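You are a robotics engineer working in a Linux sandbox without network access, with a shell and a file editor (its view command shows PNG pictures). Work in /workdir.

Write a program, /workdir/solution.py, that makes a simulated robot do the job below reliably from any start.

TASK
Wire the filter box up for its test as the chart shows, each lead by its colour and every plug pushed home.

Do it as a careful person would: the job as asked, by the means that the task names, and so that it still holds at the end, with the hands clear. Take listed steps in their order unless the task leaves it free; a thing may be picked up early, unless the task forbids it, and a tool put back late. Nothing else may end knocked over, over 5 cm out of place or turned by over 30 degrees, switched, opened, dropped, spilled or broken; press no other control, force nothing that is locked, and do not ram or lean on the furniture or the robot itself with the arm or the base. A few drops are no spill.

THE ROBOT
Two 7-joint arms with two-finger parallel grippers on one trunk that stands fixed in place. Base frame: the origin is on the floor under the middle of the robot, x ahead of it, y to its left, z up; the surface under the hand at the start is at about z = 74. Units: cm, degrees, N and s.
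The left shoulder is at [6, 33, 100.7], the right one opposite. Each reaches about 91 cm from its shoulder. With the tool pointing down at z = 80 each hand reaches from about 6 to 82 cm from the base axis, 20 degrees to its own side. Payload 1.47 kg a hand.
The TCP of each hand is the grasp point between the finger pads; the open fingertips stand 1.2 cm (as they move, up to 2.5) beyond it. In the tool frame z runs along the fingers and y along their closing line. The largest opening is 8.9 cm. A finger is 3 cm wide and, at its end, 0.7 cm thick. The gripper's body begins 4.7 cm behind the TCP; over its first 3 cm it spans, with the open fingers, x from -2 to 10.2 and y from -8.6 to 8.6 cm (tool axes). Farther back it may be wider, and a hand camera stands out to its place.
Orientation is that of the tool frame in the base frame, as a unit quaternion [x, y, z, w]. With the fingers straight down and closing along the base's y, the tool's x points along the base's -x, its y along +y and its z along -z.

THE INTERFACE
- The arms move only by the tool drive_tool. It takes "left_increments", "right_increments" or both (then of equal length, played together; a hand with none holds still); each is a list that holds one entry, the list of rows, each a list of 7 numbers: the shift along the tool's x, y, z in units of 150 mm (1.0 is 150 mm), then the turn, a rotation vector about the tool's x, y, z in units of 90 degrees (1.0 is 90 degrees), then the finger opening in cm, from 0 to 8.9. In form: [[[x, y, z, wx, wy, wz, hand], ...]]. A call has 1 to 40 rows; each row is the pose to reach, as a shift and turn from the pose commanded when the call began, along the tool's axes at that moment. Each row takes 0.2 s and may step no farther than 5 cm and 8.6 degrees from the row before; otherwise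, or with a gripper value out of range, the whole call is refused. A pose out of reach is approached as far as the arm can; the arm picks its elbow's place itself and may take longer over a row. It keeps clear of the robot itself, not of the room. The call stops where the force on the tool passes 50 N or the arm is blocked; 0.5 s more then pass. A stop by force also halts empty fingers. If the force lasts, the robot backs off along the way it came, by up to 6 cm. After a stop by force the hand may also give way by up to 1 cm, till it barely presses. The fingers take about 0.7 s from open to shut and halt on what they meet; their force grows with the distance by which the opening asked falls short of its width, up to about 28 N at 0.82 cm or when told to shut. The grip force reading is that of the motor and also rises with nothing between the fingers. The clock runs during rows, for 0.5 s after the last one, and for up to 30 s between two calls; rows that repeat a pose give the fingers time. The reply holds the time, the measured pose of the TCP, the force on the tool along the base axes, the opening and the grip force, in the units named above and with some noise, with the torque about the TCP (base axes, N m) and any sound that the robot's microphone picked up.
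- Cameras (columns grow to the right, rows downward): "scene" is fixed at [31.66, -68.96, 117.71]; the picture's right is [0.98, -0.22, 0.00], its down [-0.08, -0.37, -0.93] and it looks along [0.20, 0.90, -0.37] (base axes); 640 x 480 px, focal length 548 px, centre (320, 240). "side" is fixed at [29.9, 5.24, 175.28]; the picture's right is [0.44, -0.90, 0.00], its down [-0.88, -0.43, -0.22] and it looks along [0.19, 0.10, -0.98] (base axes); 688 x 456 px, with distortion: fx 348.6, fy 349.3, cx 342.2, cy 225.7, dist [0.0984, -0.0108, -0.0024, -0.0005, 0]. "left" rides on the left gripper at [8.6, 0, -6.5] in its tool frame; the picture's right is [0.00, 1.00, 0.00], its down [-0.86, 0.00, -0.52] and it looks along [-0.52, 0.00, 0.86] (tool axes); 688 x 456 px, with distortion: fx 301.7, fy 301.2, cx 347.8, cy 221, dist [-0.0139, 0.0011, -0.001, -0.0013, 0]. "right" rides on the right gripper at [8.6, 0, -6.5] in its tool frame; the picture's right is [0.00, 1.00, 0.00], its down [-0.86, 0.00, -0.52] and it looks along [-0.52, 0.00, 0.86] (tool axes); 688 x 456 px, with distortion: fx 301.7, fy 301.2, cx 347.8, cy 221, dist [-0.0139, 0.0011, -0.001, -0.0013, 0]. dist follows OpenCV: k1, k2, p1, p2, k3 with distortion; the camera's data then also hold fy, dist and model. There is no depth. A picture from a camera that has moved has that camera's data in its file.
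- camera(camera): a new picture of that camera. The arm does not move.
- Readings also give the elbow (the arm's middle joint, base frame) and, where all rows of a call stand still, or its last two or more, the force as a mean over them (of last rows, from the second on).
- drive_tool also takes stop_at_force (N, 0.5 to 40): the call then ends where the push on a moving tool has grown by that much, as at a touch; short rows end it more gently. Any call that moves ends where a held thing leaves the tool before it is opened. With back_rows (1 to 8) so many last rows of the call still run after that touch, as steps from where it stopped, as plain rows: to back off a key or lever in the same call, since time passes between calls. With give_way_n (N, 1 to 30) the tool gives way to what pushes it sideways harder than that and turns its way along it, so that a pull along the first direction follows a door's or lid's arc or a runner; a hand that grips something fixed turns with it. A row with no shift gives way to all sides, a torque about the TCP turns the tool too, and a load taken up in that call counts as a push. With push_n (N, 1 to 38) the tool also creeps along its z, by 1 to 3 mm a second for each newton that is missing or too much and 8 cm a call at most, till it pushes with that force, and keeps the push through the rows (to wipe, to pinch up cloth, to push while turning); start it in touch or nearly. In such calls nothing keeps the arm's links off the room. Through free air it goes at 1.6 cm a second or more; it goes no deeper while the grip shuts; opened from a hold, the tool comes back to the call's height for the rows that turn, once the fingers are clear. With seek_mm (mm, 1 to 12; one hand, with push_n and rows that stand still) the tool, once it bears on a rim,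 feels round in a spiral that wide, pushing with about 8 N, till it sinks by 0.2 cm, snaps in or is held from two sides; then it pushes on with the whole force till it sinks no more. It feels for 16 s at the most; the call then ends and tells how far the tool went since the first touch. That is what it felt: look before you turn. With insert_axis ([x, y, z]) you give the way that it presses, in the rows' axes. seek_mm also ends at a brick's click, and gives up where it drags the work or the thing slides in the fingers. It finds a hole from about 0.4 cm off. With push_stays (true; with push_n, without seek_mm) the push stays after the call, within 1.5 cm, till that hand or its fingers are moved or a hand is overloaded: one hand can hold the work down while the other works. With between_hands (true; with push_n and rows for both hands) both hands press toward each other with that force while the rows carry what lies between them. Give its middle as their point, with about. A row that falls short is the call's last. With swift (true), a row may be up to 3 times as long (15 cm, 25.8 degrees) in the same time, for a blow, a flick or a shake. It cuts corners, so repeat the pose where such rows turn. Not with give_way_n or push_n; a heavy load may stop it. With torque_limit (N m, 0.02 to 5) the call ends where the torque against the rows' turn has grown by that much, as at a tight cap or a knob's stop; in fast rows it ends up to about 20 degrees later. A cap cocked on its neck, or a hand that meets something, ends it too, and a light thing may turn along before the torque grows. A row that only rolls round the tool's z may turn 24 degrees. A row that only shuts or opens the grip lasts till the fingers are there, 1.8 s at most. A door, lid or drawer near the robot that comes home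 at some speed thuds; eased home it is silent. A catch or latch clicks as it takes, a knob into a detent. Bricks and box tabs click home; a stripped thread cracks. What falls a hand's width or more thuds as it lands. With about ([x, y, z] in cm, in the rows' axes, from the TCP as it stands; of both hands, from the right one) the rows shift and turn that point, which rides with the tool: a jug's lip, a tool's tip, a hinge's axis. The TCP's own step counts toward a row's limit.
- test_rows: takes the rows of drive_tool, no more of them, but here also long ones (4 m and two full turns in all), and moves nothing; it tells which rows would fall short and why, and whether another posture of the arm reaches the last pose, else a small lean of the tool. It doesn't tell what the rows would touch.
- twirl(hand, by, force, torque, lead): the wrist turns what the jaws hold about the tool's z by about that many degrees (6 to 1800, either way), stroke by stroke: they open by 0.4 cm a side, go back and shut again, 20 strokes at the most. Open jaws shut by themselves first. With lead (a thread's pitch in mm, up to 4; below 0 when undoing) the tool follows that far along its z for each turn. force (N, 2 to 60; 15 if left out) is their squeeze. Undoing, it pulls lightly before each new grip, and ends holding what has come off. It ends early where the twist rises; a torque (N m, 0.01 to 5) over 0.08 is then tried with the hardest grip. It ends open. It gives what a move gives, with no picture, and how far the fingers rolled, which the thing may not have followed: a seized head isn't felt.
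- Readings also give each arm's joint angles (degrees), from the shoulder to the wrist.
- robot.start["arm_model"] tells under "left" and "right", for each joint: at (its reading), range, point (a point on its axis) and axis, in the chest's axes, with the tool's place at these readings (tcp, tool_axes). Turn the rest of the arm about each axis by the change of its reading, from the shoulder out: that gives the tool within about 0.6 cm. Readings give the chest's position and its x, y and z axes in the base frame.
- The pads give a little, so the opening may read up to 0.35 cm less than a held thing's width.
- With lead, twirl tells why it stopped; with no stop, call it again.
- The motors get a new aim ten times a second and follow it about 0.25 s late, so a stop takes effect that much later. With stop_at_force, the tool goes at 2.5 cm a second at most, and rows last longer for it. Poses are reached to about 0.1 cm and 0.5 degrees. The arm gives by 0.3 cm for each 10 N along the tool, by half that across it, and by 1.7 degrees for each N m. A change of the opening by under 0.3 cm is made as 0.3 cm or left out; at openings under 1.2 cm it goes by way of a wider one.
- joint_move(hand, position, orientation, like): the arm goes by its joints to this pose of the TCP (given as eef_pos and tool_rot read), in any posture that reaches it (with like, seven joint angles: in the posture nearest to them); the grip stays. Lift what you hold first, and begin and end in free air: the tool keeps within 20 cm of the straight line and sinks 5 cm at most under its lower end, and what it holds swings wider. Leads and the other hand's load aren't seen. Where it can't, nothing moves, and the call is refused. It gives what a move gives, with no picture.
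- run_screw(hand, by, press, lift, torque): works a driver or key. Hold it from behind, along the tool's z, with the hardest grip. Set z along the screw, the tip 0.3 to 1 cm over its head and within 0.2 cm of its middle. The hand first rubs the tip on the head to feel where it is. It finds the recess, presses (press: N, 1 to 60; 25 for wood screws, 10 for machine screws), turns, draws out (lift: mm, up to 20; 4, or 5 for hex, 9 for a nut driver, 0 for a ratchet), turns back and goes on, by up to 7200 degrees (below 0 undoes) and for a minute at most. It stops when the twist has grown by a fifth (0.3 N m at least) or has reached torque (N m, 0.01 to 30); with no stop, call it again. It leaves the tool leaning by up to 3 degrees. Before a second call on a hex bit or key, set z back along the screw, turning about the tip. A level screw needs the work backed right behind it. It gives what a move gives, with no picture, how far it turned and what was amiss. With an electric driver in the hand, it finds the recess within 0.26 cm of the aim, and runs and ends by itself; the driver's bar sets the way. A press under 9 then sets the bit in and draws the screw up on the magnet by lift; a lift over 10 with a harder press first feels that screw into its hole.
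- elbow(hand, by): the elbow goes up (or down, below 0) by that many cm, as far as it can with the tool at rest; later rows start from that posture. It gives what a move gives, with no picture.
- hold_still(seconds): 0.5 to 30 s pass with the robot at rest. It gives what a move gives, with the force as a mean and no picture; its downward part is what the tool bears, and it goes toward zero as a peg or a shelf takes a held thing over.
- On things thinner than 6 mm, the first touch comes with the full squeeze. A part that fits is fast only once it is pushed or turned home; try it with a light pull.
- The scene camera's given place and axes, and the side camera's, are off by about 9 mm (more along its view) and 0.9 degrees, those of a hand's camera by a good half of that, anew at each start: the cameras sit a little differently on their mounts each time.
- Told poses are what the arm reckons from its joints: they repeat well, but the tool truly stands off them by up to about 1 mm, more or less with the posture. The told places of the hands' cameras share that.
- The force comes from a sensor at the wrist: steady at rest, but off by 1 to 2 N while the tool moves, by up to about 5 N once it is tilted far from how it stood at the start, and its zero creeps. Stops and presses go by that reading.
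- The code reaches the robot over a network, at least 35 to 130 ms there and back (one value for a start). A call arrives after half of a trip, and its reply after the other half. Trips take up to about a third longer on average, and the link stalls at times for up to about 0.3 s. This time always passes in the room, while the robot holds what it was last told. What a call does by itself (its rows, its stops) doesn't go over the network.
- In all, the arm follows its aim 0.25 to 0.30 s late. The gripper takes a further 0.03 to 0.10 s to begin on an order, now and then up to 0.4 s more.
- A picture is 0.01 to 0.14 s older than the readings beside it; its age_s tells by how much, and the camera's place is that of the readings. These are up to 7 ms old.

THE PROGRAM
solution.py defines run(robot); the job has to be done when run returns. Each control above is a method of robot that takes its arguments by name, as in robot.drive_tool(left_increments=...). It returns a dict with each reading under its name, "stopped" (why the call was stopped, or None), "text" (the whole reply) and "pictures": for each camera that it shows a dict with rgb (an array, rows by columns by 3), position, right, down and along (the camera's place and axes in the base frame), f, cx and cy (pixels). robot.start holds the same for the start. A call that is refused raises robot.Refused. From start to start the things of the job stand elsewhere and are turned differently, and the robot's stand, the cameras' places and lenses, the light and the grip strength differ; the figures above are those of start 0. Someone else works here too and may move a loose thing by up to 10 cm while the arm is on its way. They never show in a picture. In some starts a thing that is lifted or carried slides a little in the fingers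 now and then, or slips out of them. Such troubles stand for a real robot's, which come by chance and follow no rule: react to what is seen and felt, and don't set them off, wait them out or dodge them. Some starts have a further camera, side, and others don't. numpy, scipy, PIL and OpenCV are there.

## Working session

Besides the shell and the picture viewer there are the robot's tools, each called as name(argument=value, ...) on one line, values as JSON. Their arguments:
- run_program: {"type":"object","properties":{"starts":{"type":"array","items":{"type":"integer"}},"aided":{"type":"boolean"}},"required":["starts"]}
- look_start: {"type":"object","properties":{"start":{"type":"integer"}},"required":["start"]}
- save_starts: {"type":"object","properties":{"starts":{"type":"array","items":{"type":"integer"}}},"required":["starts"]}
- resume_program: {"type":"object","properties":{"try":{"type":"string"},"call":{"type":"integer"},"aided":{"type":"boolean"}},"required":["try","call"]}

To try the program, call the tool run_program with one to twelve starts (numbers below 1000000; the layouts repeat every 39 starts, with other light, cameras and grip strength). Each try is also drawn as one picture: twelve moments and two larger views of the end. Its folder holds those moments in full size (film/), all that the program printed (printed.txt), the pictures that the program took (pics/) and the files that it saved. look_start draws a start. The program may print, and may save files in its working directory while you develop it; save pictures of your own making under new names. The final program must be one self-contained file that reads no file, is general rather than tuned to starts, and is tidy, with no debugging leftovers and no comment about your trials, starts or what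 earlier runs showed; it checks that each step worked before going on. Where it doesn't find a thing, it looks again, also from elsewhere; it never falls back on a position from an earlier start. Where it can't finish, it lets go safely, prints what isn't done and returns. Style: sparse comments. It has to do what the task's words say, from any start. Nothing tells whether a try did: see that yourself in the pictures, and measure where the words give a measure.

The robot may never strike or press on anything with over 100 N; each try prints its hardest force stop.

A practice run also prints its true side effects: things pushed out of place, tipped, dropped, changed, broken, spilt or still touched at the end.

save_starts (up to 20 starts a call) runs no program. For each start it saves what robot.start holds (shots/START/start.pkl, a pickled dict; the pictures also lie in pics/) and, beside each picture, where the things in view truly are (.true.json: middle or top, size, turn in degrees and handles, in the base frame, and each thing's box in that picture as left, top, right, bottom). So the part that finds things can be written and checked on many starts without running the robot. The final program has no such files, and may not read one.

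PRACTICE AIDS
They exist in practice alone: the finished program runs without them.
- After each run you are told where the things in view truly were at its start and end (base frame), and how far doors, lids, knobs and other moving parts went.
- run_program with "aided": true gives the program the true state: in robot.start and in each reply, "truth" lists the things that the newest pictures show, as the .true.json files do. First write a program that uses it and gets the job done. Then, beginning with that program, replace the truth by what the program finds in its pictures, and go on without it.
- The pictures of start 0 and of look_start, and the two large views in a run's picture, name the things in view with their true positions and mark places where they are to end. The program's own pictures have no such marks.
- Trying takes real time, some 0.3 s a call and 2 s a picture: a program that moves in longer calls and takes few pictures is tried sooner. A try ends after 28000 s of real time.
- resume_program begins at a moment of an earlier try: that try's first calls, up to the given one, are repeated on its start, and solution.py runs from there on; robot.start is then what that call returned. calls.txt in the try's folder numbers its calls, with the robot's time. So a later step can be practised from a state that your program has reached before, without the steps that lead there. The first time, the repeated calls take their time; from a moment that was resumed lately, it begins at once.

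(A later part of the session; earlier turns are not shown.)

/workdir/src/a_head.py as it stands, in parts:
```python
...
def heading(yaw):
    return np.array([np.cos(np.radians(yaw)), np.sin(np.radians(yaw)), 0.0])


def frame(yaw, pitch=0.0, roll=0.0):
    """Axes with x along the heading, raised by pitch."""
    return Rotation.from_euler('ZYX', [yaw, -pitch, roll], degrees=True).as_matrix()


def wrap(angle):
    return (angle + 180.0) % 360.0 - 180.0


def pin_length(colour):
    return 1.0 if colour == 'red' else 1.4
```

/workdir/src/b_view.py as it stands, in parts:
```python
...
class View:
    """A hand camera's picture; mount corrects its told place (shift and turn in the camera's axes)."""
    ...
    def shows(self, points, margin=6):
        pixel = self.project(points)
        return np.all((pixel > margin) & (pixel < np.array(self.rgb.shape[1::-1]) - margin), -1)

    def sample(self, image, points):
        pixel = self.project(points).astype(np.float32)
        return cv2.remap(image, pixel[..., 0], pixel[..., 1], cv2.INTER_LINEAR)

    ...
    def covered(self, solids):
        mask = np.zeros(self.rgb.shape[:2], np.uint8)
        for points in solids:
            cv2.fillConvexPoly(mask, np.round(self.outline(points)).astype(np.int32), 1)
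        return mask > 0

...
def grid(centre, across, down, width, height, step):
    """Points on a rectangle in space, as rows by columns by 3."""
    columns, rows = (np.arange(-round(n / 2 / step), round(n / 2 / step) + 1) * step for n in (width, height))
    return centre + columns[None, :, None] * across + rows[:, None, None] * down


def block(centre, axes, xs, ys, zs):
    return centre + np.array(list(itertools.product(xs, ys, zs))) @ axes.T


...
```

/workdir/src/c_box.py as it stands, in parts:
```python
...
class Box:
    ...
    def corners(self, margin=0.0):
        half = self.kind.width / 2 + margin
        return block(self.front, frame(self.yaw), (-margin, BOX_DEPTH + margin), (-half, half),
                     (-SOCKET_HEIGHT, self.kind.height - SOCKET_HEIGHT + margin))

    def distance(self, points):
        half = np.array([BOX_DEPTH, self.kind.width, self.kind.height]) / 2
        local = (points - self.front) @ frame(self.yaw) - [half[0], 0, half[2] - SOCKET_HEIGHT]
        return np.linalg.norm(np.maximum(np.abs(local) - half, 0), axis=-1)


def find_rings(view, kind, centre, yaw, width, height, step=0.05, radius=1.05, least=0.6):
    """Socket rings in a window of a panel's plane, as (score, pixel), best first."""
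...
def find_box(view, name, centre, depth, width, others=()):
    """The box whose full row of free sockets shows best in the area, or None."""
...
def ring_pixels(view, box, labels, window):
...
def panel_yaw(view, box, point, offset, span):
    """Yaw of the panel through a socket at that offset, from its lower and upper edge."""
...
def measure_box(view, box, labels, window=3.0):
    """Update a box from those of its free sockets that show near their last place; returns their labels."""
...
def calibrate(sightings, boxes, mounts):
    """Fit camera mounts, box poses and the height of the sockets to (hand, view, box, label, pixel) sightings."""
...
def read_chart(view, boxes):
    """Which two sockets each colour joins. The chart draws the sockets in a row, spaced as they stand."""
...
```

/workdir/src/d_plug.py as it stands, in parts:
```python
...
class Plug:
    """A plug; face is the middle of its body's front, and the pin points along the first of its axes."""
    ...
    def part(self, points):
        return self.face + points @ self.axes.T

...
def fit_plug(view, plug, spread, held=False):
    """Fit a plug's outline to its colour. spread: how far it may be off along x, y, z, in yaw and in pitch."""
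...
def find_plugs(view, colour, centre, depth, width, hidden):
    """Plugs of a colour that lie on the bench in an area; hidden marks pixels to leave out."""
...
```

```bash
cd /workdir; cat > src/e_arm.py <<'E'
# ---------------------------------------------------------------- arms

Pose = namedtuple('Pose', 'position axes')
FINGER_REACH = 2.45
TILT = 15.0
TRAVEL_HEIGHT = 22.0


class Trouble(Exception):
    pass


def tool_axes(yaw, tilt=TILT, roll=0.0):
    """Fingers down and closing across the heading, their tips swung forward by tilt."""
    return frame(yaw, tilt, roll) * [-1, 1, -1]


def tip_pose(tip, axes):
    return Pose(tip - FINGER_REACH * axes[:, 2], axes)


def shifted(pose, by):
    return Pose(pose.position + by, pose.axes)


def raised(pose, z):
    return shifted(pose, max(z - pose.position[2], 0) * UP)


def between(poses, step, turn):
    """The poses after the first, joined by short straight steps."""
    steps = []
    for a, b in zip(poses, poses[1:]):
        twist = Rotation.from_matrix(a.axes.T @ b.axes).as_rotvec()
        count = int(max(np.linalg.norm(b.position - a.position) / step, np.degrees(np.linalg.norm(twist)) / turn)) + 1
        for share in np.arange(1, count + 1) / count:
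            steps.append(Pose(a.position + share * (b.position - a.position),
                              a.axes @ Rotation.from_rotvec(share * twist).as_matrix()))
    return steps


class Arm:
    """Predicts, for many postures at once, how an arm follows a path with the least joint motion."""

    def __init__(self, model, chest, chest_axes, side):
        self.zero, self.limits = np.array(model['at']), np.array(model['range']).T
        self.axis = np.array(model['axis']) @ chest_axes
        self.axis /= np.linalg.norm(self.axis, axis=1, keepdims=True)
        self.point = np.array(model['point']) @ chest_axes + chest
        self.tool = Pose(np.array(model['tcp']) @ chest_axes + chest, (np.array(model['tool_axes']) @ chest_axes).T)
        self.side = side
        self.elbow_room = np.inf

    def forward(self, joints):
        turn, shift = np.tile(np.eye(3), (len(joints), 1, 1)), np.zeros((len(joints), 3))
        axes, points = [], []
        for axis, point, angle in zip(self.axis, self.point, np.radians(joints - self.zero).T):
            axes.append(turn @ axis)
            points.append(turn @ point + shift)
            turn = turn @ Rotation.from_rotvec(angle[:, None] * axis).as_matrix()
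            shift = points[-1] - turn @ point
        return turn @ self.tool.position + shift, turn @ self.tool.axes, np.stack(axes, 1), np.stack(points, 1)

    def approach(self, joints, pose, rounds, limited=True):
        for k in range(rounds + 1):
            position, turn, axes, points = self.forward(joints)
            miss = np.c_[(pose.position - position) / 100,
                         Rotation.from_matrix(pose.axes @ turn.transpose(0, 2, 1)).as_rotvec()]
            if k == rounds:
                return joints, np.linalg.norm(miss * [100, 100, 100, 20, 20, 20], axis=1), points[:, 3]
            slopes = np.concatenate([np.cross(axes, position[:, None] - points) / 100, axes], 2)
            for _ in range(2):
                change = np.degrees(slopes @ np.linalg.solve(slopes.transpose(0, 2, 1) @ slopes + 1e-5 * np.eye(6),
                                                             miss[..., None]))[..., 0]
                if limited:
                    slopes = slopes * (np.clip(joints + change, *self.limits) == joints + change)[..., None]
            joints = joints + change * np.minimum(1, 25 / (np.abs(change).max(1, keepdims=True) + 1e-9))
            if limited:
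                joints = np.clip(joints, *self.limits)

    def strain(self, joints, elbow):
        """Zero for an easy posture; grows near joint limits and with the elbow low, far in or near the wall."""
        margin = np.minimum(joints - self.limits[0], self.limits[1] - joints).min(1)
        out = self.side * elbow[:, 1]
        return (np.maximum(12 - margin, 0) / 8 + np.maximum(out - self.elbow_room, 0) * 2
                + np.maximum(14 - out, 0) / 3 + np.maximum(self.point[0, 2] + 18 - elbow[:, 2], 0) / 4)

    def path_cost(self, joints, poses):
        cost = np.zeros(len(joints))
        for pose in between(poses, 5.0, 12.0):
            joints, miss, elbow = self.approach(joints, pose, 3)
            cost = np.maximum(cost, self.strain(joints, elbow) + 100 * (miss > 0.3))
        return cost

    def postures(self, joints, pose):
        seeds = joints + np.arange(-150, 151, 10)[:, None] * np.array([1, 0, -0.8, 0, 0, 0, 0])
        found, miss, _ = self.approach(seeds, pose, 18, limited=False)
        found[:, ::2] = wrap(found[:, ::2])
        usable = (miss < 0.1) & np.all(np.clip(found, *self.limits) == found, 1) & (np.abs(found[:, 4]) < 100)
        return found[usable & (np.abs(found[:, 0]) < 115)]

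    def best_posture(self, joints, poses):
        """The cost of a path from its best first posture, and that posture."""
        options = self.postures(joints, poses[0])
        if not len(options):
            return np.inf, None
        costs = self.path_cost(options, poses[:1] + poses) + np.abs(options - joints).max(1) / 600
        for share in (0.25, 0.5, 0.75):
            elbow = self.forward(joints + share * (options - joints))[3][:, 3]
            room = max(self.elbow_room, self.side * self.forward(joints[None])[3][0, 3, 1])
            costs += np.maximum(self.side * elbow[:, 1] - room, 0)
        return costs.min(), options[costs.argmin()]


class Hand:
    def __init__(self, robot, name, readings):
        self.robot, self.name, self.readings = robot, name, readings
        self.side = 1 if name == 'left' else -1
        self.arm = Arm(robot.start['arm_model'][name], np.array(readings['chest position']),
                       np.array(readings['chest axes']), self.side)
        self.opening = min(self.width, 8.9)
        self.mount, self.white = np.zeros(6), None
        self.high = BENCH_GUESS + TRAVEL_HEIGHT
        self.heard = ''

    @property
    def pose(self):
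        return Pose(np.array(self.readings[self.name + '_eef_pos'], float),
                    Rotation.from_quat(self.readings[self.name + '_tool_rot']).as_matrix())

    @property
    def joints(self):
        return np.array(self.readings[self.name + '_joint angles'], float)

    @property
    def force(self):
        return np.array(self.readings[self.name + '_ft_force'], float)

    @property
    def width(self):
        return float(self.readings[self.name + '_grip_width'])

    def look(self):
        return View(self.robot.camera(camera=self.name)['pictures'][self.name], self.mount, self.white)

    def take(self, reply):
        self.readings.update(reply)
        self.heard += ' '.join(line for line in reply['text'].splitlines() if line.startswith('heard'))
        trace(self, reply)  #D
        return reply['stopped']

    def rows(self, poses):
        now = self.pose
        return [[*((pose.position - now.position) @ now.axes / 15).tolist(),
                 *(Rotation.from_matrix(now.axes.T @ pose.axes).as_rotvec(degrees=True) / 90).tolist(),
                 self.opening] for pose in poses]

    def drive(self, rows, **options):
        return self.take(self.robot.drive_tool(**{self.name + '_increments': [rows]}, **options))

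    def stay(self, count, opening=None, **options):
        self.opening = self.opening if opening is None else opening
        return self.drive([[0.0] * 6 + [self.opening]] * count, **options)

    def move(self, *poses, step=4.0, opening=None, **options):
        """Go through the poses in straight lines; tells whether the last was reached."""
        self.opening = self.opening if opening is None else opening
        steps = between([self.pose, *poses], step, 7.0)
        for first in range(0, len(steps), 38):
            if self.drive(self.rows(steps[first:first + 38]), **options):
                return False
            if not self.near(steps[first:first + 38][-1], 0.6):
                return False
        return True

    def near(self, pose, within):
        now = self.pose
        return (np.linalg.norm(now.position - pose.position) < within
                and Rotation.from_matrix(now.axes.T @ pose.axes).magnitude() < within / 10)

    def cost(self, poses):
        return self.arm.best_posture(self.joints, [raised(poses[0], self.high), *poses])[0]

    def travel(self, pose, then=(), opening=None, direct=False):
        """Go to a pose, over the top unless direct, in a posture that also suits the poses to follow."""
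        lift, over = raised(self.pose, self.high), raised(pose, self.high)
        route = [pose] if direct else [lift, over, pose]
        as_it_is = self.arm.path_cost(self.joints[None], [self.pose, *route, *then])[0]
        if as_it_is > 0.8:
            cost, posture = self.arm.best_posture(self.joints, [over, pose, *then])
            note('travel', self.name, pose.position.round(), 'as is %.1f best %.1f' % (as_it_is, cost), posture)  #D
            if cost < as_it_is - 0.3:
                if not self.near(lift, 0.5):
                    self.move(lift, opening=opening)
                try:
                    self.take(self.robot.joint_move(
                        hand=self.name, position=over.position.tolist(), like=posture.tolist(),
                        orientation=Rotation.from_matrix(over.axes).as_quat().tolist()))
                    route = [over, pose]
                except self.robot.Refused:
                    note('joint_move refused')  #D
                    if as_it_is > 4:
                        return False
            elif as_it_is > 6:
                return False
        return self.move(*route, opening=opening)


E
cat > src/f_job.py <<'E'
# ---------------------------------------------------------------- the job

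WALL_FROM_FILTER = 45.0
HANDS_APART = 28.0
GRIP_BEHIND_FACE = 1.9
TIP_OVER_BENCH = 0.62
OPEN = 2.8
LEAD_LENGTH = 41.0


def cable_curve(a, b):
    """A likely top view of a lead between two plugs."""
    t = np.linspace(0, 1, 40)[:, None]
    for handle in np.arange(2.0, 40.0):
        p, q, r, s = a.at(-3.8), a.at(-3.8 - handle), b.at(-3.8 - handle), b.at(-3.8)
        curve = ((1 - t) ** 3 * p + 3 * t * (1 - t) ** 2 * q + 3 * t * t * (1 - t) * r + t ** 3 * s)[:, :2]
        if np.linalg.norm(np.diff(curve, axis=0), axis=1).sum() > LEAD_LENGTH:
            break
    return curve


class Job:
    def __init__(self, robot):
        readings = dict(robot.start)
        self.hands = {name: Hand(robot, name, readings) for name in ('left', 'right')}
        self.left, self.right = self.hands['left'], self.hands['right']
        self.left.arm.elbow_room = max(readings['left_elbow'][1], self.left.arm.point[0, 1])
        self.bench = BENCH_GUESS
        self.boxes, self.chart = {}, {}
        self.seated = set()
        self.loose = {colour: [] for colour in HUES}
        self.failures = Counter()
        self.active = self.right

    # ---- where things are

    @property
    def panel_x(self):
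        return np.median([box.front[0] for box in self.boxes.values()])

    def socket(self, key):
        return self.boxes[key[0]].socket(key[1])

    def home(self, key):
        return Plug(self.chart[key], self.socket(key), frame(self.boxes[key[0]].yaw))

    def open_sockets(self, colour=None):
        return [key for key, wanted in self.chart.items() if key not in self.seated and colour in (None, wanted)]

    def free_labels(self, name):
        return [label for label in KINDS[name].sockets if (name, label) not in self.seated]

    def overlook(self, y, back=17.0, tilt=3.0):
        return Pose(np.array([self.panel_x - back, y, self.bench + TRAVEL_HEIGHT]), tool_axes(0, tilt))

    def make_room(self, hand, poses):
        """Move the other hand aside if it is near these poses."""
        other = self.left if hand is self.right else self.right
        nearest = max(other.side * pose.position[1] for pose in [hand.pose, *poses])
        if other.side * other.pose.position[1] - nearest < HANDS_APART:
            y = other.side * (nearest + HANDS_APART + 6)
            x = other.pose.position[0]
            if self.boxes:
                x = max(self.panel_x - 15, 42)
            if 'filter' in self.boxes:
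                y = min(y, self.wall - 15)
            if not any(other.travel(Pose(np.array([x, y, other.high]), tool_axes(other.side * yaw, 5)))
                       for yaw in (10, 30)):
                raise Trouble('the %s hand cannot make room' % other.name)

    def view_from(self, hand, pose, **options):
        if hand is self.right and 'filter' in self.boxes and pose.position[1] > self.wall - 15 - HANDS_APART + 1:
            return None
        self.make_room(hand, [pose])
        return hand.look() if hand.travel(pose, **options) else None

    # ---- getting to know the bench

    def search_boxes(self, view):
        for name in ('scope', 'filter', 'generator', 'supply'):
            if name in self.boxes:
                continue
            if name != 'supply':
                centre = np.array([view.place[0] + 36, view.place[1], self.bench + SOCKET_HEIGHT])
                box = find_box(view, name, centre, 42, 120, self.boxes.values())
            else:
                box = 'filter' in self.boxes and find_box(view, name, self.boxes['filter'].front + [-3, 18, 0],
                                                          24, 22, self.boxes.values())
            if box:
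                self.boxes[name] = box
                note('found', name, box.front.round(1), round(box.yaw))  #D
        if 'filter' in self.boxes:
            self.wall = self.boxes['filter'].front[1] + WALL_FROM_FILTER
            self.left.arm.elbow_room = self.wall - 13.5

    def find_boxes(self):
        y = min(self.right.pose.position[1], self.left.pose.position[1] - HANDS_APART - 1)
        for x, aside, z, tilt in ((36, 0, 26, 17), (44, 8, 22, 20), (33, -8, 22, 22), (42, 16, 26, 12)):
            pose = Pose(np.array([x, y + aside, self.bench + z]), tool_axes(0, tilt))
            view = self.view_from(self.right, pose, opening=8.9)
            if view:
                self.search_boxes(view)
            if len(set(self.boxes) - {'supply'}) == 3:
                break
        for back, aside, tilt in ((14, 5, 12), (16, 10, 20), (12, 0, 8), (22, 14, 16)):
            if len(self.boxes) == len(KINDS) or 'filter' not in self.boxes:
                break
            view = self.view_from(self.left, self.overlook(self.boxes['filter'].front[1] + aside, back, tilt), opening=8.9)
            if view:
                self.search_boxes(view)
        if len(self.boxes) < len(KINDS):
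            raise Trouble('not found: ' + ', '.join(set(KINDS) - set(self.boxes)))

    def calibrate_cameras(self):
        views = []
        front = min(box.front[0] for box in self.boxes.values())
        middles = self.boxes['filter'].front[1] + 1, self.boxes['generator'].socket('OUT')[1] + 2
        for hand, middle in zip((self.left, self.right), middles):
            stands = ((0, 10, 0, 13, 22), (0, 20, 0, 13, 13), (32, 20, 0, 13, 12), (-15, 8, -12, 11, 14),
                      (0, 36, 0, 11, 11), (5, 16, 15, 13, 12))
            for k, (yaw, tilt, roll, back, height) in enumerate(stands):
                pose = Pose(np.array([front - back, middle - hand.side * yaw / 5, self.bench + height]),
                            tool_axes(hand.side * yaw, tilt, hand.side * roll))
                view = self.view_from(hand, pose, opening=8.9, direct=k > 0)
                if view:
                    views.append((hand.name, view))
        mounts = {name: hand.mount for name, hand in self.hands.items()}
        for window in (6.0, 2.5):
            sightings = [(hand, view, name, label, pixel) for hand, view in views for name, box in self.boxes.items()
                         for label, pixel in ring_pixels(view, box, box.kind.sockets, window).items()]
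            misses = calibrate(sightings, self.boxes, mounts)
            calibrate([s for s, miss in zip(sightings, misses) if miss < 3], self.boxes, mounts)
        self.bench = self.boxes['filter'].front[2] - SOCKET_HEIGHT
        for name, hand in self.hands.items():
            own = [view for side, view in views if side == name]
            if len({s[1] for s, miss in zip(sightings, misses) if s[0] == name and miss < 2}) < 4:
                raise Trouble('the %s camera sees too few sockets' % name)
            strip = grid(np.array([front - 10, hand.pose.position[1], self.bench]), heading(90), heading(0), 40, 14, 0.5)
            hand.white = np.median(np.concatenate([view.sample(view.rgb, strip)[view.shows(strip)] for view in own]), 0)
            hand.mount, hand.high = mounts[name], self.bench + TRAVEL_HEIGHT
        supply = self.boxes['supply']
        supply.yaw = np.median([panel_yaw(view, supply, supply.front, 0, 30) for _, view in views[:5]])
        note('cal', len(sightings), np.percentile(misses, [50, 90, 100]).round(2), mounts, self.bench, self.left.white, self.right.white)  #D
        note_boxes(self)  #D

    def find_chart(self):
        middle = self.boxes['filter'].front[1] - 7
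        for hand, back, aside, height, tilt in ((self.right, 14, -2, 38, 40), (self.right, 8, -4, 36, 36),
                                                (self.left, 12, 2, 36, 40), (self.left, 18, -2, 40, 44)):
            pose = Pose(np.array([self.panel_x - back, middle + aside, self.bench + height]), tool_axes(0, tilt))
            view = self.view_from(hand, pose, opening=8.9)
            self.chart = view and read_chart(view, self.boxes)
            note('chart', self.chart)  #D
            if self.chart:
                return
        self.chart = {}
        raise Trouble('the chart could not be read')

    def hidden(self, view):
        return view.covered([box.corners(0.3) for box in self.boxes.values()]
                            + [self.home(key).part(BODY * 1.25) for key in self.seated])

    def note_plugs(self, view):
        """Bring the list of loose plugs up to date with a picture."""
        hidden = self.hidden(view)
        centre = np.array([self.panel_x - 16, view.place[1], self.bench + PLUG_HALF])
        for colour in HUES:
            wanted = len(self.open_sockets(colour))
            found = find_plugs(view, colour, centre, 32, 64, hidden) if wanted else []
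            found.sort(key=lambda plug: -plug.match)
            unseen = [plug for plug in self.loose[colour] if not view.shows(plug.middle, 45)
                      and all(np.linalg.norm(plug.middle - other.middle) > 2 for other in found)]
            self.loose[colour] = (found + unseen)[:wanted]
        note_loose(self)  #D

    def survey(self, thorough=False):
        filter_y = self.boxes['filter'].front[1]
        places = [(self.right, -30, 17), (self.left, 4, 17)]
        if thorough:
            places += [(self.left, 18, 22), (self.left, -8, 10), (self.left, -6, 25),
                       (self.right, -20, 10), (self.right, -42, 14), (self.right, -26, 25)]
        for hand, aside, back in places:
            view = self.view_from(hand, self.overlook(filter_y + aside, back), opening=OPEN)
            if view:
                self.note_plugs(view)
            if all(len(self.loose[colour]) == len(self.open_sockets(colour)) for colour in HUES):
                return

    # ---- choosing

    def pairs(self):
        """Each loose plug with its socket, such that a lead's ends do not cross."""
        pairs = []
        for colour, plugs in self.loose.items():
            keys = sorted(self.open_sockets(colour), key=lambda key: self.socket(key)[1])
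            if len(plugs) == 1 and keys:
                keys = [min(keys, key=lambda key: abs(self.socket(key)[1] - plugs[0].middle[1]))]
            pairs += zip(sorted(plugs, key=lambda plug: plug.at(-6)[1]), keys)
        return pairs

    def ranked(self):
        """The pairs, best first: in the order that leaves the fewest cables lying over plugs yet to be taken."""
        pairs = self.pairs()
        covers = {}
        for colour in HUES:
            own = [k for k, (plug, _) in enumerate(pairs) if plug.colour == colour]
            fixed = [self.home(key) for key in self.seated if self.chart[key] == colour]
            for count in range(len(own) + 1):
                for done in itertools.combinations(own, count):
                    ends = fixed + [self.home(pairs[k][1]) if k in done else pairs[k][0] for k in own]
                    risk = np.zeros(len(pairs))
                    if len(ends) == 2 and (fixed or done):
                        curve = cable_curve(*ends)
                        gaps = np.array([np.linalg.norm(curve - plug.middle[:2], axis=1).min() for plug, _ in pairs])
                        risk = np.exp(-(gaps / 3.2) ** 2) * [plug.colour != colour for plug, _ in pairs]
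                    covers[colour, done] = risk
        best = {frozenset(range(len(pairs))): 0.0}

        def step_cost(done, k):
            return sum(covers[colour, tuple(j for j in sorted(done) if pairs[j][0].colour == colour)][k] for colour in HUES)

        def rest(done):
            if done not in best:
                best[done] = min(step_cost(done, k) + rest(done | {k}) for k in range(len(pairs)) if k not in done)
            return best[done]

        def total(k):
            plug, key = pairs[k]
            nearness = abs(plug.middle[1] - self.active.pose.position[1]) / 300
            return step_cost(frozenset(), k) + rest(frozenset([k])) + nearness + self.failures[key] / 2

        note('rank', [(pairs[k][1], round(step_cost(frozenset(), k), 2), round(total(k), 2)) for k in sorted(range(len(pairs)), key=total)][:3])  #D
        return [pairs[k] for k in sorted(range(len(pairs)), key=total)]

    def grasp_pose(self, plug, turn=0.0):
        tip = plug.middle - (GRIP_BEHIND_FACE - 1.5) * heading(plug.yaw + turn)
        return tip_pose(np.r_[tip[:2], self.bench + TIP_OVER_BENCH], tool_axes(plug.yaw + turn))

    def clear_of_boxes(self, pose):
        points = np.r_[block(*pose, (-2, 4, 10.2), (-6.3, 0, 6.3), (-7.7, -4.7)),
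                       block(*pose, (-3.8, 3.8), (-5, 0, 5), (-14, -11, -8)),
                       block(*pose, (-1.5, 1.5), (-2.6, 2.6), (-1, FINGER_REACH))]
        return min(box.distance(points).min() for box in self.boxes.values()) > 0.6

    def route(self, plug, key, turn):
        """The main poses from taking a plug to leaving it in its socket."""
        grasp, home = self.grasp_pose(plug, turn), self.home(key)
        seat = tip_pose(home.at(-GRIP_BEHIND_FACE), tool_axes(home.yaw))
        return [shifted(grasp, 8 * UP), grasp, shifted(grasp, 6 * UP), shifted(seat, 2.5 * UP - 6 * heading(home.yaw)),
                shifted(seat, 2 * heading(home.yaw)), shifted(seat, 6 * UP - 3 * heading(home.yaw)),
                self.overlook(home.face[1])]

    def choose_hand(self, plug, key):
        """A hand that can take the plug to the socket, and by how much its fingers are turned off the plug's line."""
        options = []
        for size in (0, 15, 30):
            turn = -np.sign(plug.yaw) * size
            route = self.route(plug, key, turn)
            if not self.clear_of_boxes(route[1]):
                continue
            for hand in self.hands.values():
                across = max(-hand.side * pose.position[1] for pose in route)
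                if hand is self.right and across > self.wall - 15 - HANDS_APART:
                    continue
                cost = hand.cost(route) + size / 15 + max(across, 0) / 10 + 0.3 * (hand is not self.active)
                options.append((cost, hand.name, turn))
            if options and min(options)[0] < 1.2 + size / 15:
                break
        note('hands', [(round(c, 1), h, t) for c, h, t in options])  #D
        if options and min(options)[0] < 7:
            return self.hands[min(options)[1]], min(options)[2]
        return None, 0

    # ---- taking a plug

    def find_again(self, view, plug):
        centre = np.r_[plug.middle[:2], self.bench + PLUG_HALF]
        found = find_plugs(view, plug.colour, centre, 6, 6, self.hidden(view))
        if found:
            return min(found, key=lambda other: np.linalg.norm(other.middle - plug.middle))
        same = fit_plug(view, plug, (0.5, 0.5, 0, 8, 0))
        return same if same.match > 0.7 else None

    def pick(self, hand, plug, key, turn):
        """Take a plug from the bench; returns where its face and axes are in the tool's frame, or None."""
        route = self.route(plug, key, turn)
        self.make_room(hand, route)
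        if not hand.travel(route[0], route[1:], opening=OPEN + abs(turn) / 20):
            return None
        for _ in range(3):
            seen = self.find_again(hand.look(), plug)
            note_plug('hover', seen)  #D
            if seen is None or abs(wrap(seen.yaw - plug.yaw)) > 20:
                return None
            moved, plug = np.linalg.norm(seen.middle - plug.middle), seen
            grasp = self.grasp_pose(plug, turn)
            if not self.clear_of_boxes(grasp):
                return None
            if moved < 1.0:
                break
            hand.move(shifted(grasp, 8 * UP))
        hand.move(shifted(grasp, 5 * UP))
        hand.move(grasp, step=0.45, stop_at_force=7)
        note('down', (hand.pose.position - grasp.position).round(2), hand.force)  #D
        if hand.near(grasp, 0.35):
            hand.stay(3, opening=0.0)
            view = hand.look()
            face = plug.middle + 1.5 * heading(plug.yaw + turn)
            held = fit_plug(view, Plug(plug.colour, face, frame(plug.yaw + turn)), (0, 0.3, 0.3, 0, 5), held=True)
            note_plug('shut w%.2f' % hand.width, held)  #D
            if abs(hand.width - 2 * PLUG_HALF) < 0.25 and held.match > 0.45:
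                return self.in_tool(hand, held)
            hand.stay(2, opening=OPEN)
        hand.move(shifted(hand.pose, 7 * UP))
        return None

    @staticmethod
    def in_tool(hand, plug):
        position, axes = hand.pose
        return Plug(plug.colour, (plug.face - position) @ axes, axes.T @ plug.axes, plug.match)

    @staticmethod
    def in_room(hand, held):
        position, axes = hand.pose
        return Plug(held.colour, position + axes @ held.face, axes @ held.axes, held.match)

    def check_hold(self, hand, held, view):
        """The plug's place in the fingers as the picture shows it, or None if it is gone."""
        if hand.width < PLUG_HALF:
            return None
        expected = self.in_room(hand, held)
        seen = fit_plug(view, expected, (0, 0.2, 0.4, 0, 6), held=True)
        note_plug('held', seen)  #D
        return self.in_tool(hand, seen) if seen.match > 0.4 else held

    # ---- plugging in

    def holding_pose(self, held, face, yaw):
        """The tool's pose that puts the held plug's face there, pointing level along yaw."""
        natural = np.degrees(np.arctan2(held.axes[2, 0], -held.axes[0, 0]))
        axes = tool_axes(yaw, np.clip(natural, TILT - 3, TILT + 10))
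        tip = held.at(pin_length(held.colour))
        return Pose(face + pin_length(held.colour) * heading(yaw) - axes @ tip, axes)

    def insert(self, hand, held, key):
        """Carry the held plug to its socket and push it home; tells whether it snapped in."""
        box, label = self.boxes[key[0]], key[1]
        side = 1 if hand.pose.position[1] > box.socket(label)[1] else -1
        hand.move(shifted(hand.pose, 6 * UP), step=2.0)
        for attempt in range(4):
            for aside in (4.5 * side, -4.5 * side):
                stand = box.socket(label) - 6 * heading(box.yaw) + aside * heading(box.yaw + 90) + 2.5 * UP
                ok = hand.move(self.holding_pose(held, stand, box.yaw), step=1.5)
                note('carry', ok, hand.force)  #D
                view = hand.look()
                held = self.check_hold(hand, held, view)
                if held is None:
                    return False
                if label in measure_box(view, box, self.free_labels(box.name)):
                    break
            else:
                return False
            note_boxes(self, box.name)  #D
            ahead, socket = heading(box.yaw), box.socket(label)
            before = self.holding_pose(held, socket - 3.8 * ahead, box.yaw)
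            hand.move(shifted(before, 2.5 * UP - ahead), before, step=1.5)
            view = hand.look()
            held = self.check_hold(hand, held, view)
            if held is None:
                return False
            holes = find_rings(view, box.kind, socket, box.yaw, 1.2, 1.2, step=0.04, radius=0.48, least=0.75)
            if holes:
                hole = view.hit(holes[0][1], socket[2])
                note('hole', ((hole - socket) @ frame(box.yaw)).round(2), round(holes[0][0], 2))  #D
                socket = socket + (hole - socket) @ heading(box.yaw + 90) * heading(box.yaw + 90)
            else:
                note('no hole')  #D
            if self.push(hand, self.holding_pose(held, socket, box.yaw), ahead, pin_length(held.colour), attempt):
                return True
            hand.move(shifted(hand.pose, -3.5 * ahead), step=0.5)
            hand.move(shifted(hand.pose, 2.5 * UP - 2 * ahead))
        return False

    def push(self, hand, seat, ahead, pin, attempt):
        def depth():
            return (hand.pose.position - seat.position) @ ahead + pin

        def off():
            return ((hand.pose.position - seat.position) @ np.array([ahead, np.cross(UP, ahead), UP]).T).round(2)  #D

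        hand.move(shifted(seat, -(pin + 0.4) * ahead), step=1.0)
        hand.heard, rest = '', hand.force
        free = hand.move(shifted(seat, -(pin - 0.45) * ahead), step=0.12, stop_at_force=5)
        note('mouth', free, round(depth(), 2), off(), (hand.force - rest).round(1))  #D
        if not free and depth() < 0.3:
            hand.stay(3, push_n=18, seek_mm=6, insert_axis=(ahead @ hand.pose.axes).tolist())
            note('seek', round(depth(), 2), off(), (hand.force - rest).round(1), hand.heard)  #D
        if 'snap' not in hand.heard:
            hand.move(shifted(hand.pose, (pin - depth() + 3.5) * ahead), step=0.15, stop_at_force=24)
            note('push', round(depth(), 2), off(), (hand.force - rest).round(1), hand.heard)  #D
        return 'snap' in hand.heard

    def let_go(self, hand):
        hand.stay(2, opening=OPEN)
        back = hand.pose.axes[:, 0] * [1, 1, 0]
        hand.move(shifted(hand.pose, 3 * UP + 0.8 * back), shifted(hand.pose, 6.5 * UP + 3 * back), step=2.0)

    def wire(self):
        self.survey()
        for _ in range(24):
            if not self.open_sockets():
                break
            if not self.pairs():
                self.survey(thorough=True)
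            for plug, key in self.ranked():
                hand, turn = self.choose_hand(plug, key)
                if hand:
                    break
            else:
                raise Trouble('no plug within reach')
            self.active = hand
            note('==', key, plug.colour, plug.face.round(1), round(plug.yaw), hand.name, turn)  #D
            held = self.pick(hand, plug, key, turn)
            if held and self.insert(hand, held, key):
                self.seated.add(key)
                self.loose[plug.colour].remove(plug)
            else:
                self.failures[key] += 1
                note('FAILED', key)  #D
            if held:
                self.let_go(hand)
                hand.look()  #D
            view = self.view_from(hand, self.overlook(hand.pose.position[1]))
            if view:
                self.note_plugs(view)

    def withdraw(self):
        for hand in self.hands.values():
            hand.move(raised(hand.pose, hand.high), opening=max(hand.opening, OPEN))


def run(robot):
    job = Job(robot)
    try:
        job.find_boxes()
        job.calibrate_cameras()
        job.find_chart()
        job.wire()
    except (Trouble, robot.Refused) as trouble:
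        print('Stopped:', trouble)
    job.withdraw()
    missing = ['%s %s' % key for key in job.open_sockets()] if job.chart else ['all']
    if missing:
        print('Not plugged in:', ', '.join(missing))
E
cat > dev/hook.py <<'E'


# ---- development hooks
import pickle as _pk, time as _tm, traceback as _tb
_L = {'pics': [], 'truth': None, 'clock': 0}
np.set_printoptions(precision=2, suppress=True, linewidth=200, legacy='1.25')
_TN={'supply':'power unit','filter':'filter box','scope':'oscilloscope','generator':'signal generator'}
def note(*a): print('[%d|%d]' % (_L['clock'], len(_L['pics']) - 1), *a)
def trace(hand, reply):
    _L['clock'] = reply['clock']
    x = [l[:170] for l in reply['text'].split('\n') if not l.startswith(('left_', 'right_', 'left j', 'right j', 'chest', 'clock')) and l.strip() and not l.startswith('heard: snap')]
    if hand.name == 'left' and reply['left_elbow'][1] > hand.arm.elbow_room + 1: x.append('ELBOW %.1f > %.1f' % (reply['left_elbow'][1], hand.arm.elbow_room))
    if x: note('  >', hand.name[0], ' / '.join(x))
def _tplugs(col):
    out = []
    for t in _L['truth'] or []:
        if t['name'] == col + ' plug' and 'yaw' in t:
            ax = frame(t['yaw'] + 90); p = Plug(col, np.array(t['centre']) + (1.4 if col == 'red' else 1.2) * ax[:, 0], ax); p.tilt = t.get('tilt'); out.append(p)
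    return out
def _cmp(p):
    T = _tplugs(p.colour)
    if not T: return ''
    t = min(T, key=lambda t: np.linalg.norm(t.middle - p.middle))
    return 'err %s %d tilt %s' % (((p.face - t.face) @ t.axes).round(2), wrap(p.yaw - t.yaw), t.tilt)
def note_plug(tag, p):
    note(tag, None) if p is None else note(tag, p.face.round(2), 'y%d p%.1f m%.2f' % (p.yaw, p.pitch, p.match), _cmp(p))
def note_loose(job):
    note('loose', ' '.join('%s(%.0f,%.0f,%d)' % (c[0], *p.face[:2], p.yaw) for c in HUES for p in job.loose[c]))
def note_boxes(job, only=None):
    for n, b in job.boxes.items():
        if only not in (None, n): continue
        e = ''
        for t in _L['truth'] or []:
            if t['name'] == _TN[n]:
                yaw = t['yaw'] + 90; f = np.array(t['centre']) - (6.0 if t['size'][1] < 12.5 else 5.55) * heading(yaw)
                e = 'err %s %.1f' % ((b.front - f)[:2].round(2), b.yaw - yaw)
        note('box', n, b.front.round(2), round(b.yaw, 1), e)
_look = Hand.look
def _look2(self):
    r = self.robot.camera(camera=self.name); p = dict(r['pictures'][self.name])
    _L['truth'] = r.get('truth')
    v = View(p, self.mount, self.white)
    p.pop('rgb'); p.update(cam=self.name, truth=_L['truth'], pose=tuple(self.pose), mount=self.mount, white=self.white, w=self.width)
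    _L['pics'].append(p)
    return v
Hand.look = _look2
_run = run
def run(robot):
    t0 = _tm.time()
    try: _run(robot)
    except Exception: _tb.print_exc(); print(_tb.format_exc())
    _pk.dump(_L['pics'], open('log.pkl', 'wb')); print('END clock %d real %d' % (_L['clock'], _tm.time() - t0))
E
cat > dev/build.sh <<'E'
cd /workdir
if [ "$1" = final ]; then cat src/*.py | grep -v '#D$' > solution.py; else cat src/*.py dev/hook.py $1 > solution.py; fi
python -m py_compile solution.py && echo built
E
sed -i 's/^        def off():$/        def off():  #D/' src/f_job.py; bash dev/build.sh; ls runs/009_start4/pics | head; ls runs/009_start4
```

```text
built
000_left.json
000_left.png
000_right.json
000_right.png
000_scene.json
000_scene.png
000_side.json
000_side.png
002_left.json
002_left.png
calls.txt
film
film.png
log.pkl
pics
printed.txt
solution.py
```

run_program(starts=[0], aided=true)

```text
start 0: the program ran to its end; ended at 597 s after 470 calls; force stops 0; side effects: none; picture: runs/012_start0/film.png
truly, at the start (base frame, cm): red lead middle [44.4, 28.3, 74.3]; red plug middle [54.9, 35.5, 74.7], turned -72.0 degrees; red plug middle [57.1, 28.6, 74.7], turned -72.0 degrees; yellow lead middle [40.6, 13.1, 74.3]; yellow plug middle [51.0, 20.8, 74.7], turned -70.0 degrees; yellow plug middle [53.5, 14.1, 74.7], turned -70.0 degrees; green lead middle [39.4, 0.6, 74.3]; green plug middle [51.7, 4.2, 74.7], turned -90.0 degrees; green plug middle [51.7, -3.0, 74.7], turned -90.0 degrees; blue lead middle [32.0, -18.0, 74.2]; blue plug middle [41.3, -9.1, 74.7], turned -63.0 degrees; blue plug middle [44.7, -15.5, 74.7], turned -63.0 degrees; signal generator middle [67.5, -12.5, 78.7], turned -90.0 degrees; oscilloscope middle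 [67.6, 6.0, 80.7], turned -90.0 degrees; power unit middle [66.3, 37.5, 78.2], turned -82.0 degrees; filter box middle [68.0, 24.0, 77.7], turned -90.0 degrees
truly, at the end (base frame, cm): red lead middle [46.8, 28.8, 75.2]; red plug middle [56.1, 32.9, 74.7], turned -91.0 degrees; red plug middle [60.7, 28.8, 78.2], turned -90.0 degrees; yellow lead middle [47.3, 18.1, 75.2]; yellow plug middle [60.9, 24.0, 78.2], turned -90.0 degrees; yellow plug middle [56.8, 7.1, 74.7], turned -118.0 degrees; green lead middle [50.9, 5.4, 76.0]; green plug middle [60.9, 19.2, 78.2], turned -90.0 degrees; green plug middle [60.9, -8.5, 78.2], turned -91.0 degrees; blue lead middle [49.1, -7.6, 75.9]; blue plug middle [60.9, 0.3, 78.2], turned -90.0 degrees; blue plug middle [60.9, -15.5, 78.2], turned -90.0 degrees; oscilloscope middle [67.6, 6.0, 80.7], turned -90.0 degrees; filter box middle [68.1, 24.0, 77.7], turned -90.0 degrees; signal generator middle [67.6, -12.5, 78.7], turned -90.0 degrees; fuse holder middle [60.5, -62.5, 74.5], turned -90.0 degrees
-0.2]
[530|136] held [53.96 40.4  80.57] y8 p0.2 m0.81 err [ 0.1   0.19 -0.03] 0 tilt 91
[530|136] FAILED ('supply', '9V')
[535|138] loose r(56,42,27)
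[535|138] rank [(('supply', '9V'), 0.0, 2.5)]
[535|138] hands [(0.0, 'left', -0.0)]
[535|138] == ('supply', '9V') red [55.9 41.6 74.6] 28 left -0.0
[539|139] hover [55.84 41.72 74.64] y29 p0.0 m0.93 err [ 0.08  0.11 -0.06] 0 tilt 90
[544|139] down [-0.06 -0.02  0.06] [ 0.8 -0.5 -0.3]
[545|140] shut w1.40 [55.75 41.87 74.62] y29 p-0.8 m0.84 err [ 0.12  0.15 -0.08] 0 tilt 90
[549|140] carry True [ 0.7 -0.4 -0.7]
[549|141] held [53.93 40.45 80.73] y8 p2.3 m0.81 err [0.08 0.25 0.03] 0 tilt 93
[551|141] carry True [ 0.5 -0.1 -0.7]
[551|142] held [55.12 31.55 80.61] y8 p-0.1 m0.83 err [0.17 0.24 0.01] 0 tilt 91
[551|142] FAILED ('supply', '9V')
[555|144] loose r(58,33,0) y(58,6,-34)
[555|144] rank [(('scope', 'CH A'), 0.01, 2.59), (('supply', '9V'), 0.0, 3.02)]
[555|144] hands [(0.1, 'left', 0.0), (2.5, 'right', 0.0)]
[555|144] == ('scope', 'CH A') yellow [57.9  6.2 74.6] -34 left 0.0
[555|144] travel left [56.  8. 85.] as is 1.0 best 0.1 [ -44.9    32.9    82.51  111.59  -40.93   53.75 -160.25]
[560|145] hover [58.03  6.36 74.64] y-32 p0.0 m0.91 err [ 0.05  0.16 -0.06] 0 tilt 89
[564|145] down [-0.    0.03 -0.02] [ 0.2 -0.3 -0.7]
[565|146] shut w1.40 [58.15  6.53 74.63] y-32 p-2.0 m0.78 err [ 0.01  0.23 -0.07] 0 tilt 89
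[569|146] carry True [ 0.4 -0.4 -0.5]
[569|147] held [56.2   7.04 80.7 ] y0 p2.2 m0.78 err [0.   0.24 0.  ] 0 tilt 94
[571|147] carry True [ 0.8 -0.7 -0.6]
[571|148] held [55.94 16.1  80.62] y0 p0.1 m0.79 err [0.04 0.18 0.02] 0 tilt 91
[571|148] FAILED ('scope', 'CH A')
[576|150] loose r(58,33,0) y(60,15,0)
[576|150] rank [(('scope', 'CH A'), 0.13, 3.13), (('supply', '9V'), 0.0, 3.18)]
[576|150] hands [(0.1, 'left', 0.0), (2.9, 'right', 0.0)]
[576|150] == ('scope', 'CH A') yellow [59.7 14.7 74.6] 0 left 0.0
[579|151] hover [59.77 14.84 74.64] y0 p0.0 m0.92 err [ 0.17  0.24 -0.06] 0 tilt 89
[583|151] down [ 0.09 -0.03  0.06] [ 0.7 -0.2 -0.3]
[584|152] shut w1.40 [59.77 15.01 74.66] y0 p-1.4 m0.78 err [ 0.07  0.21 -0.04] 0 tilt 89
[587|152] carry True [ 1.3 -0.4 -0.9]
[587|153] held [56.14 16.25 80.63] y0 p0.1 m0.78 err [0.04 0.25 0.03] 0 tilt 91
[589|153] carry True [ 0.8  0.  -0.7]
[589|154] held [56.08  7.15 80.66] y0 p-0.2 m0.77 err [ 0.09  0.22 -0.04] 0 tilt 91
[589|154] FAILED ('scope', 'CH A')
[594|156] loose r(58,33,0) y(58,7,-26)
Not plugged in: scope CH A, supply 9V
END clock 596 real 678
```

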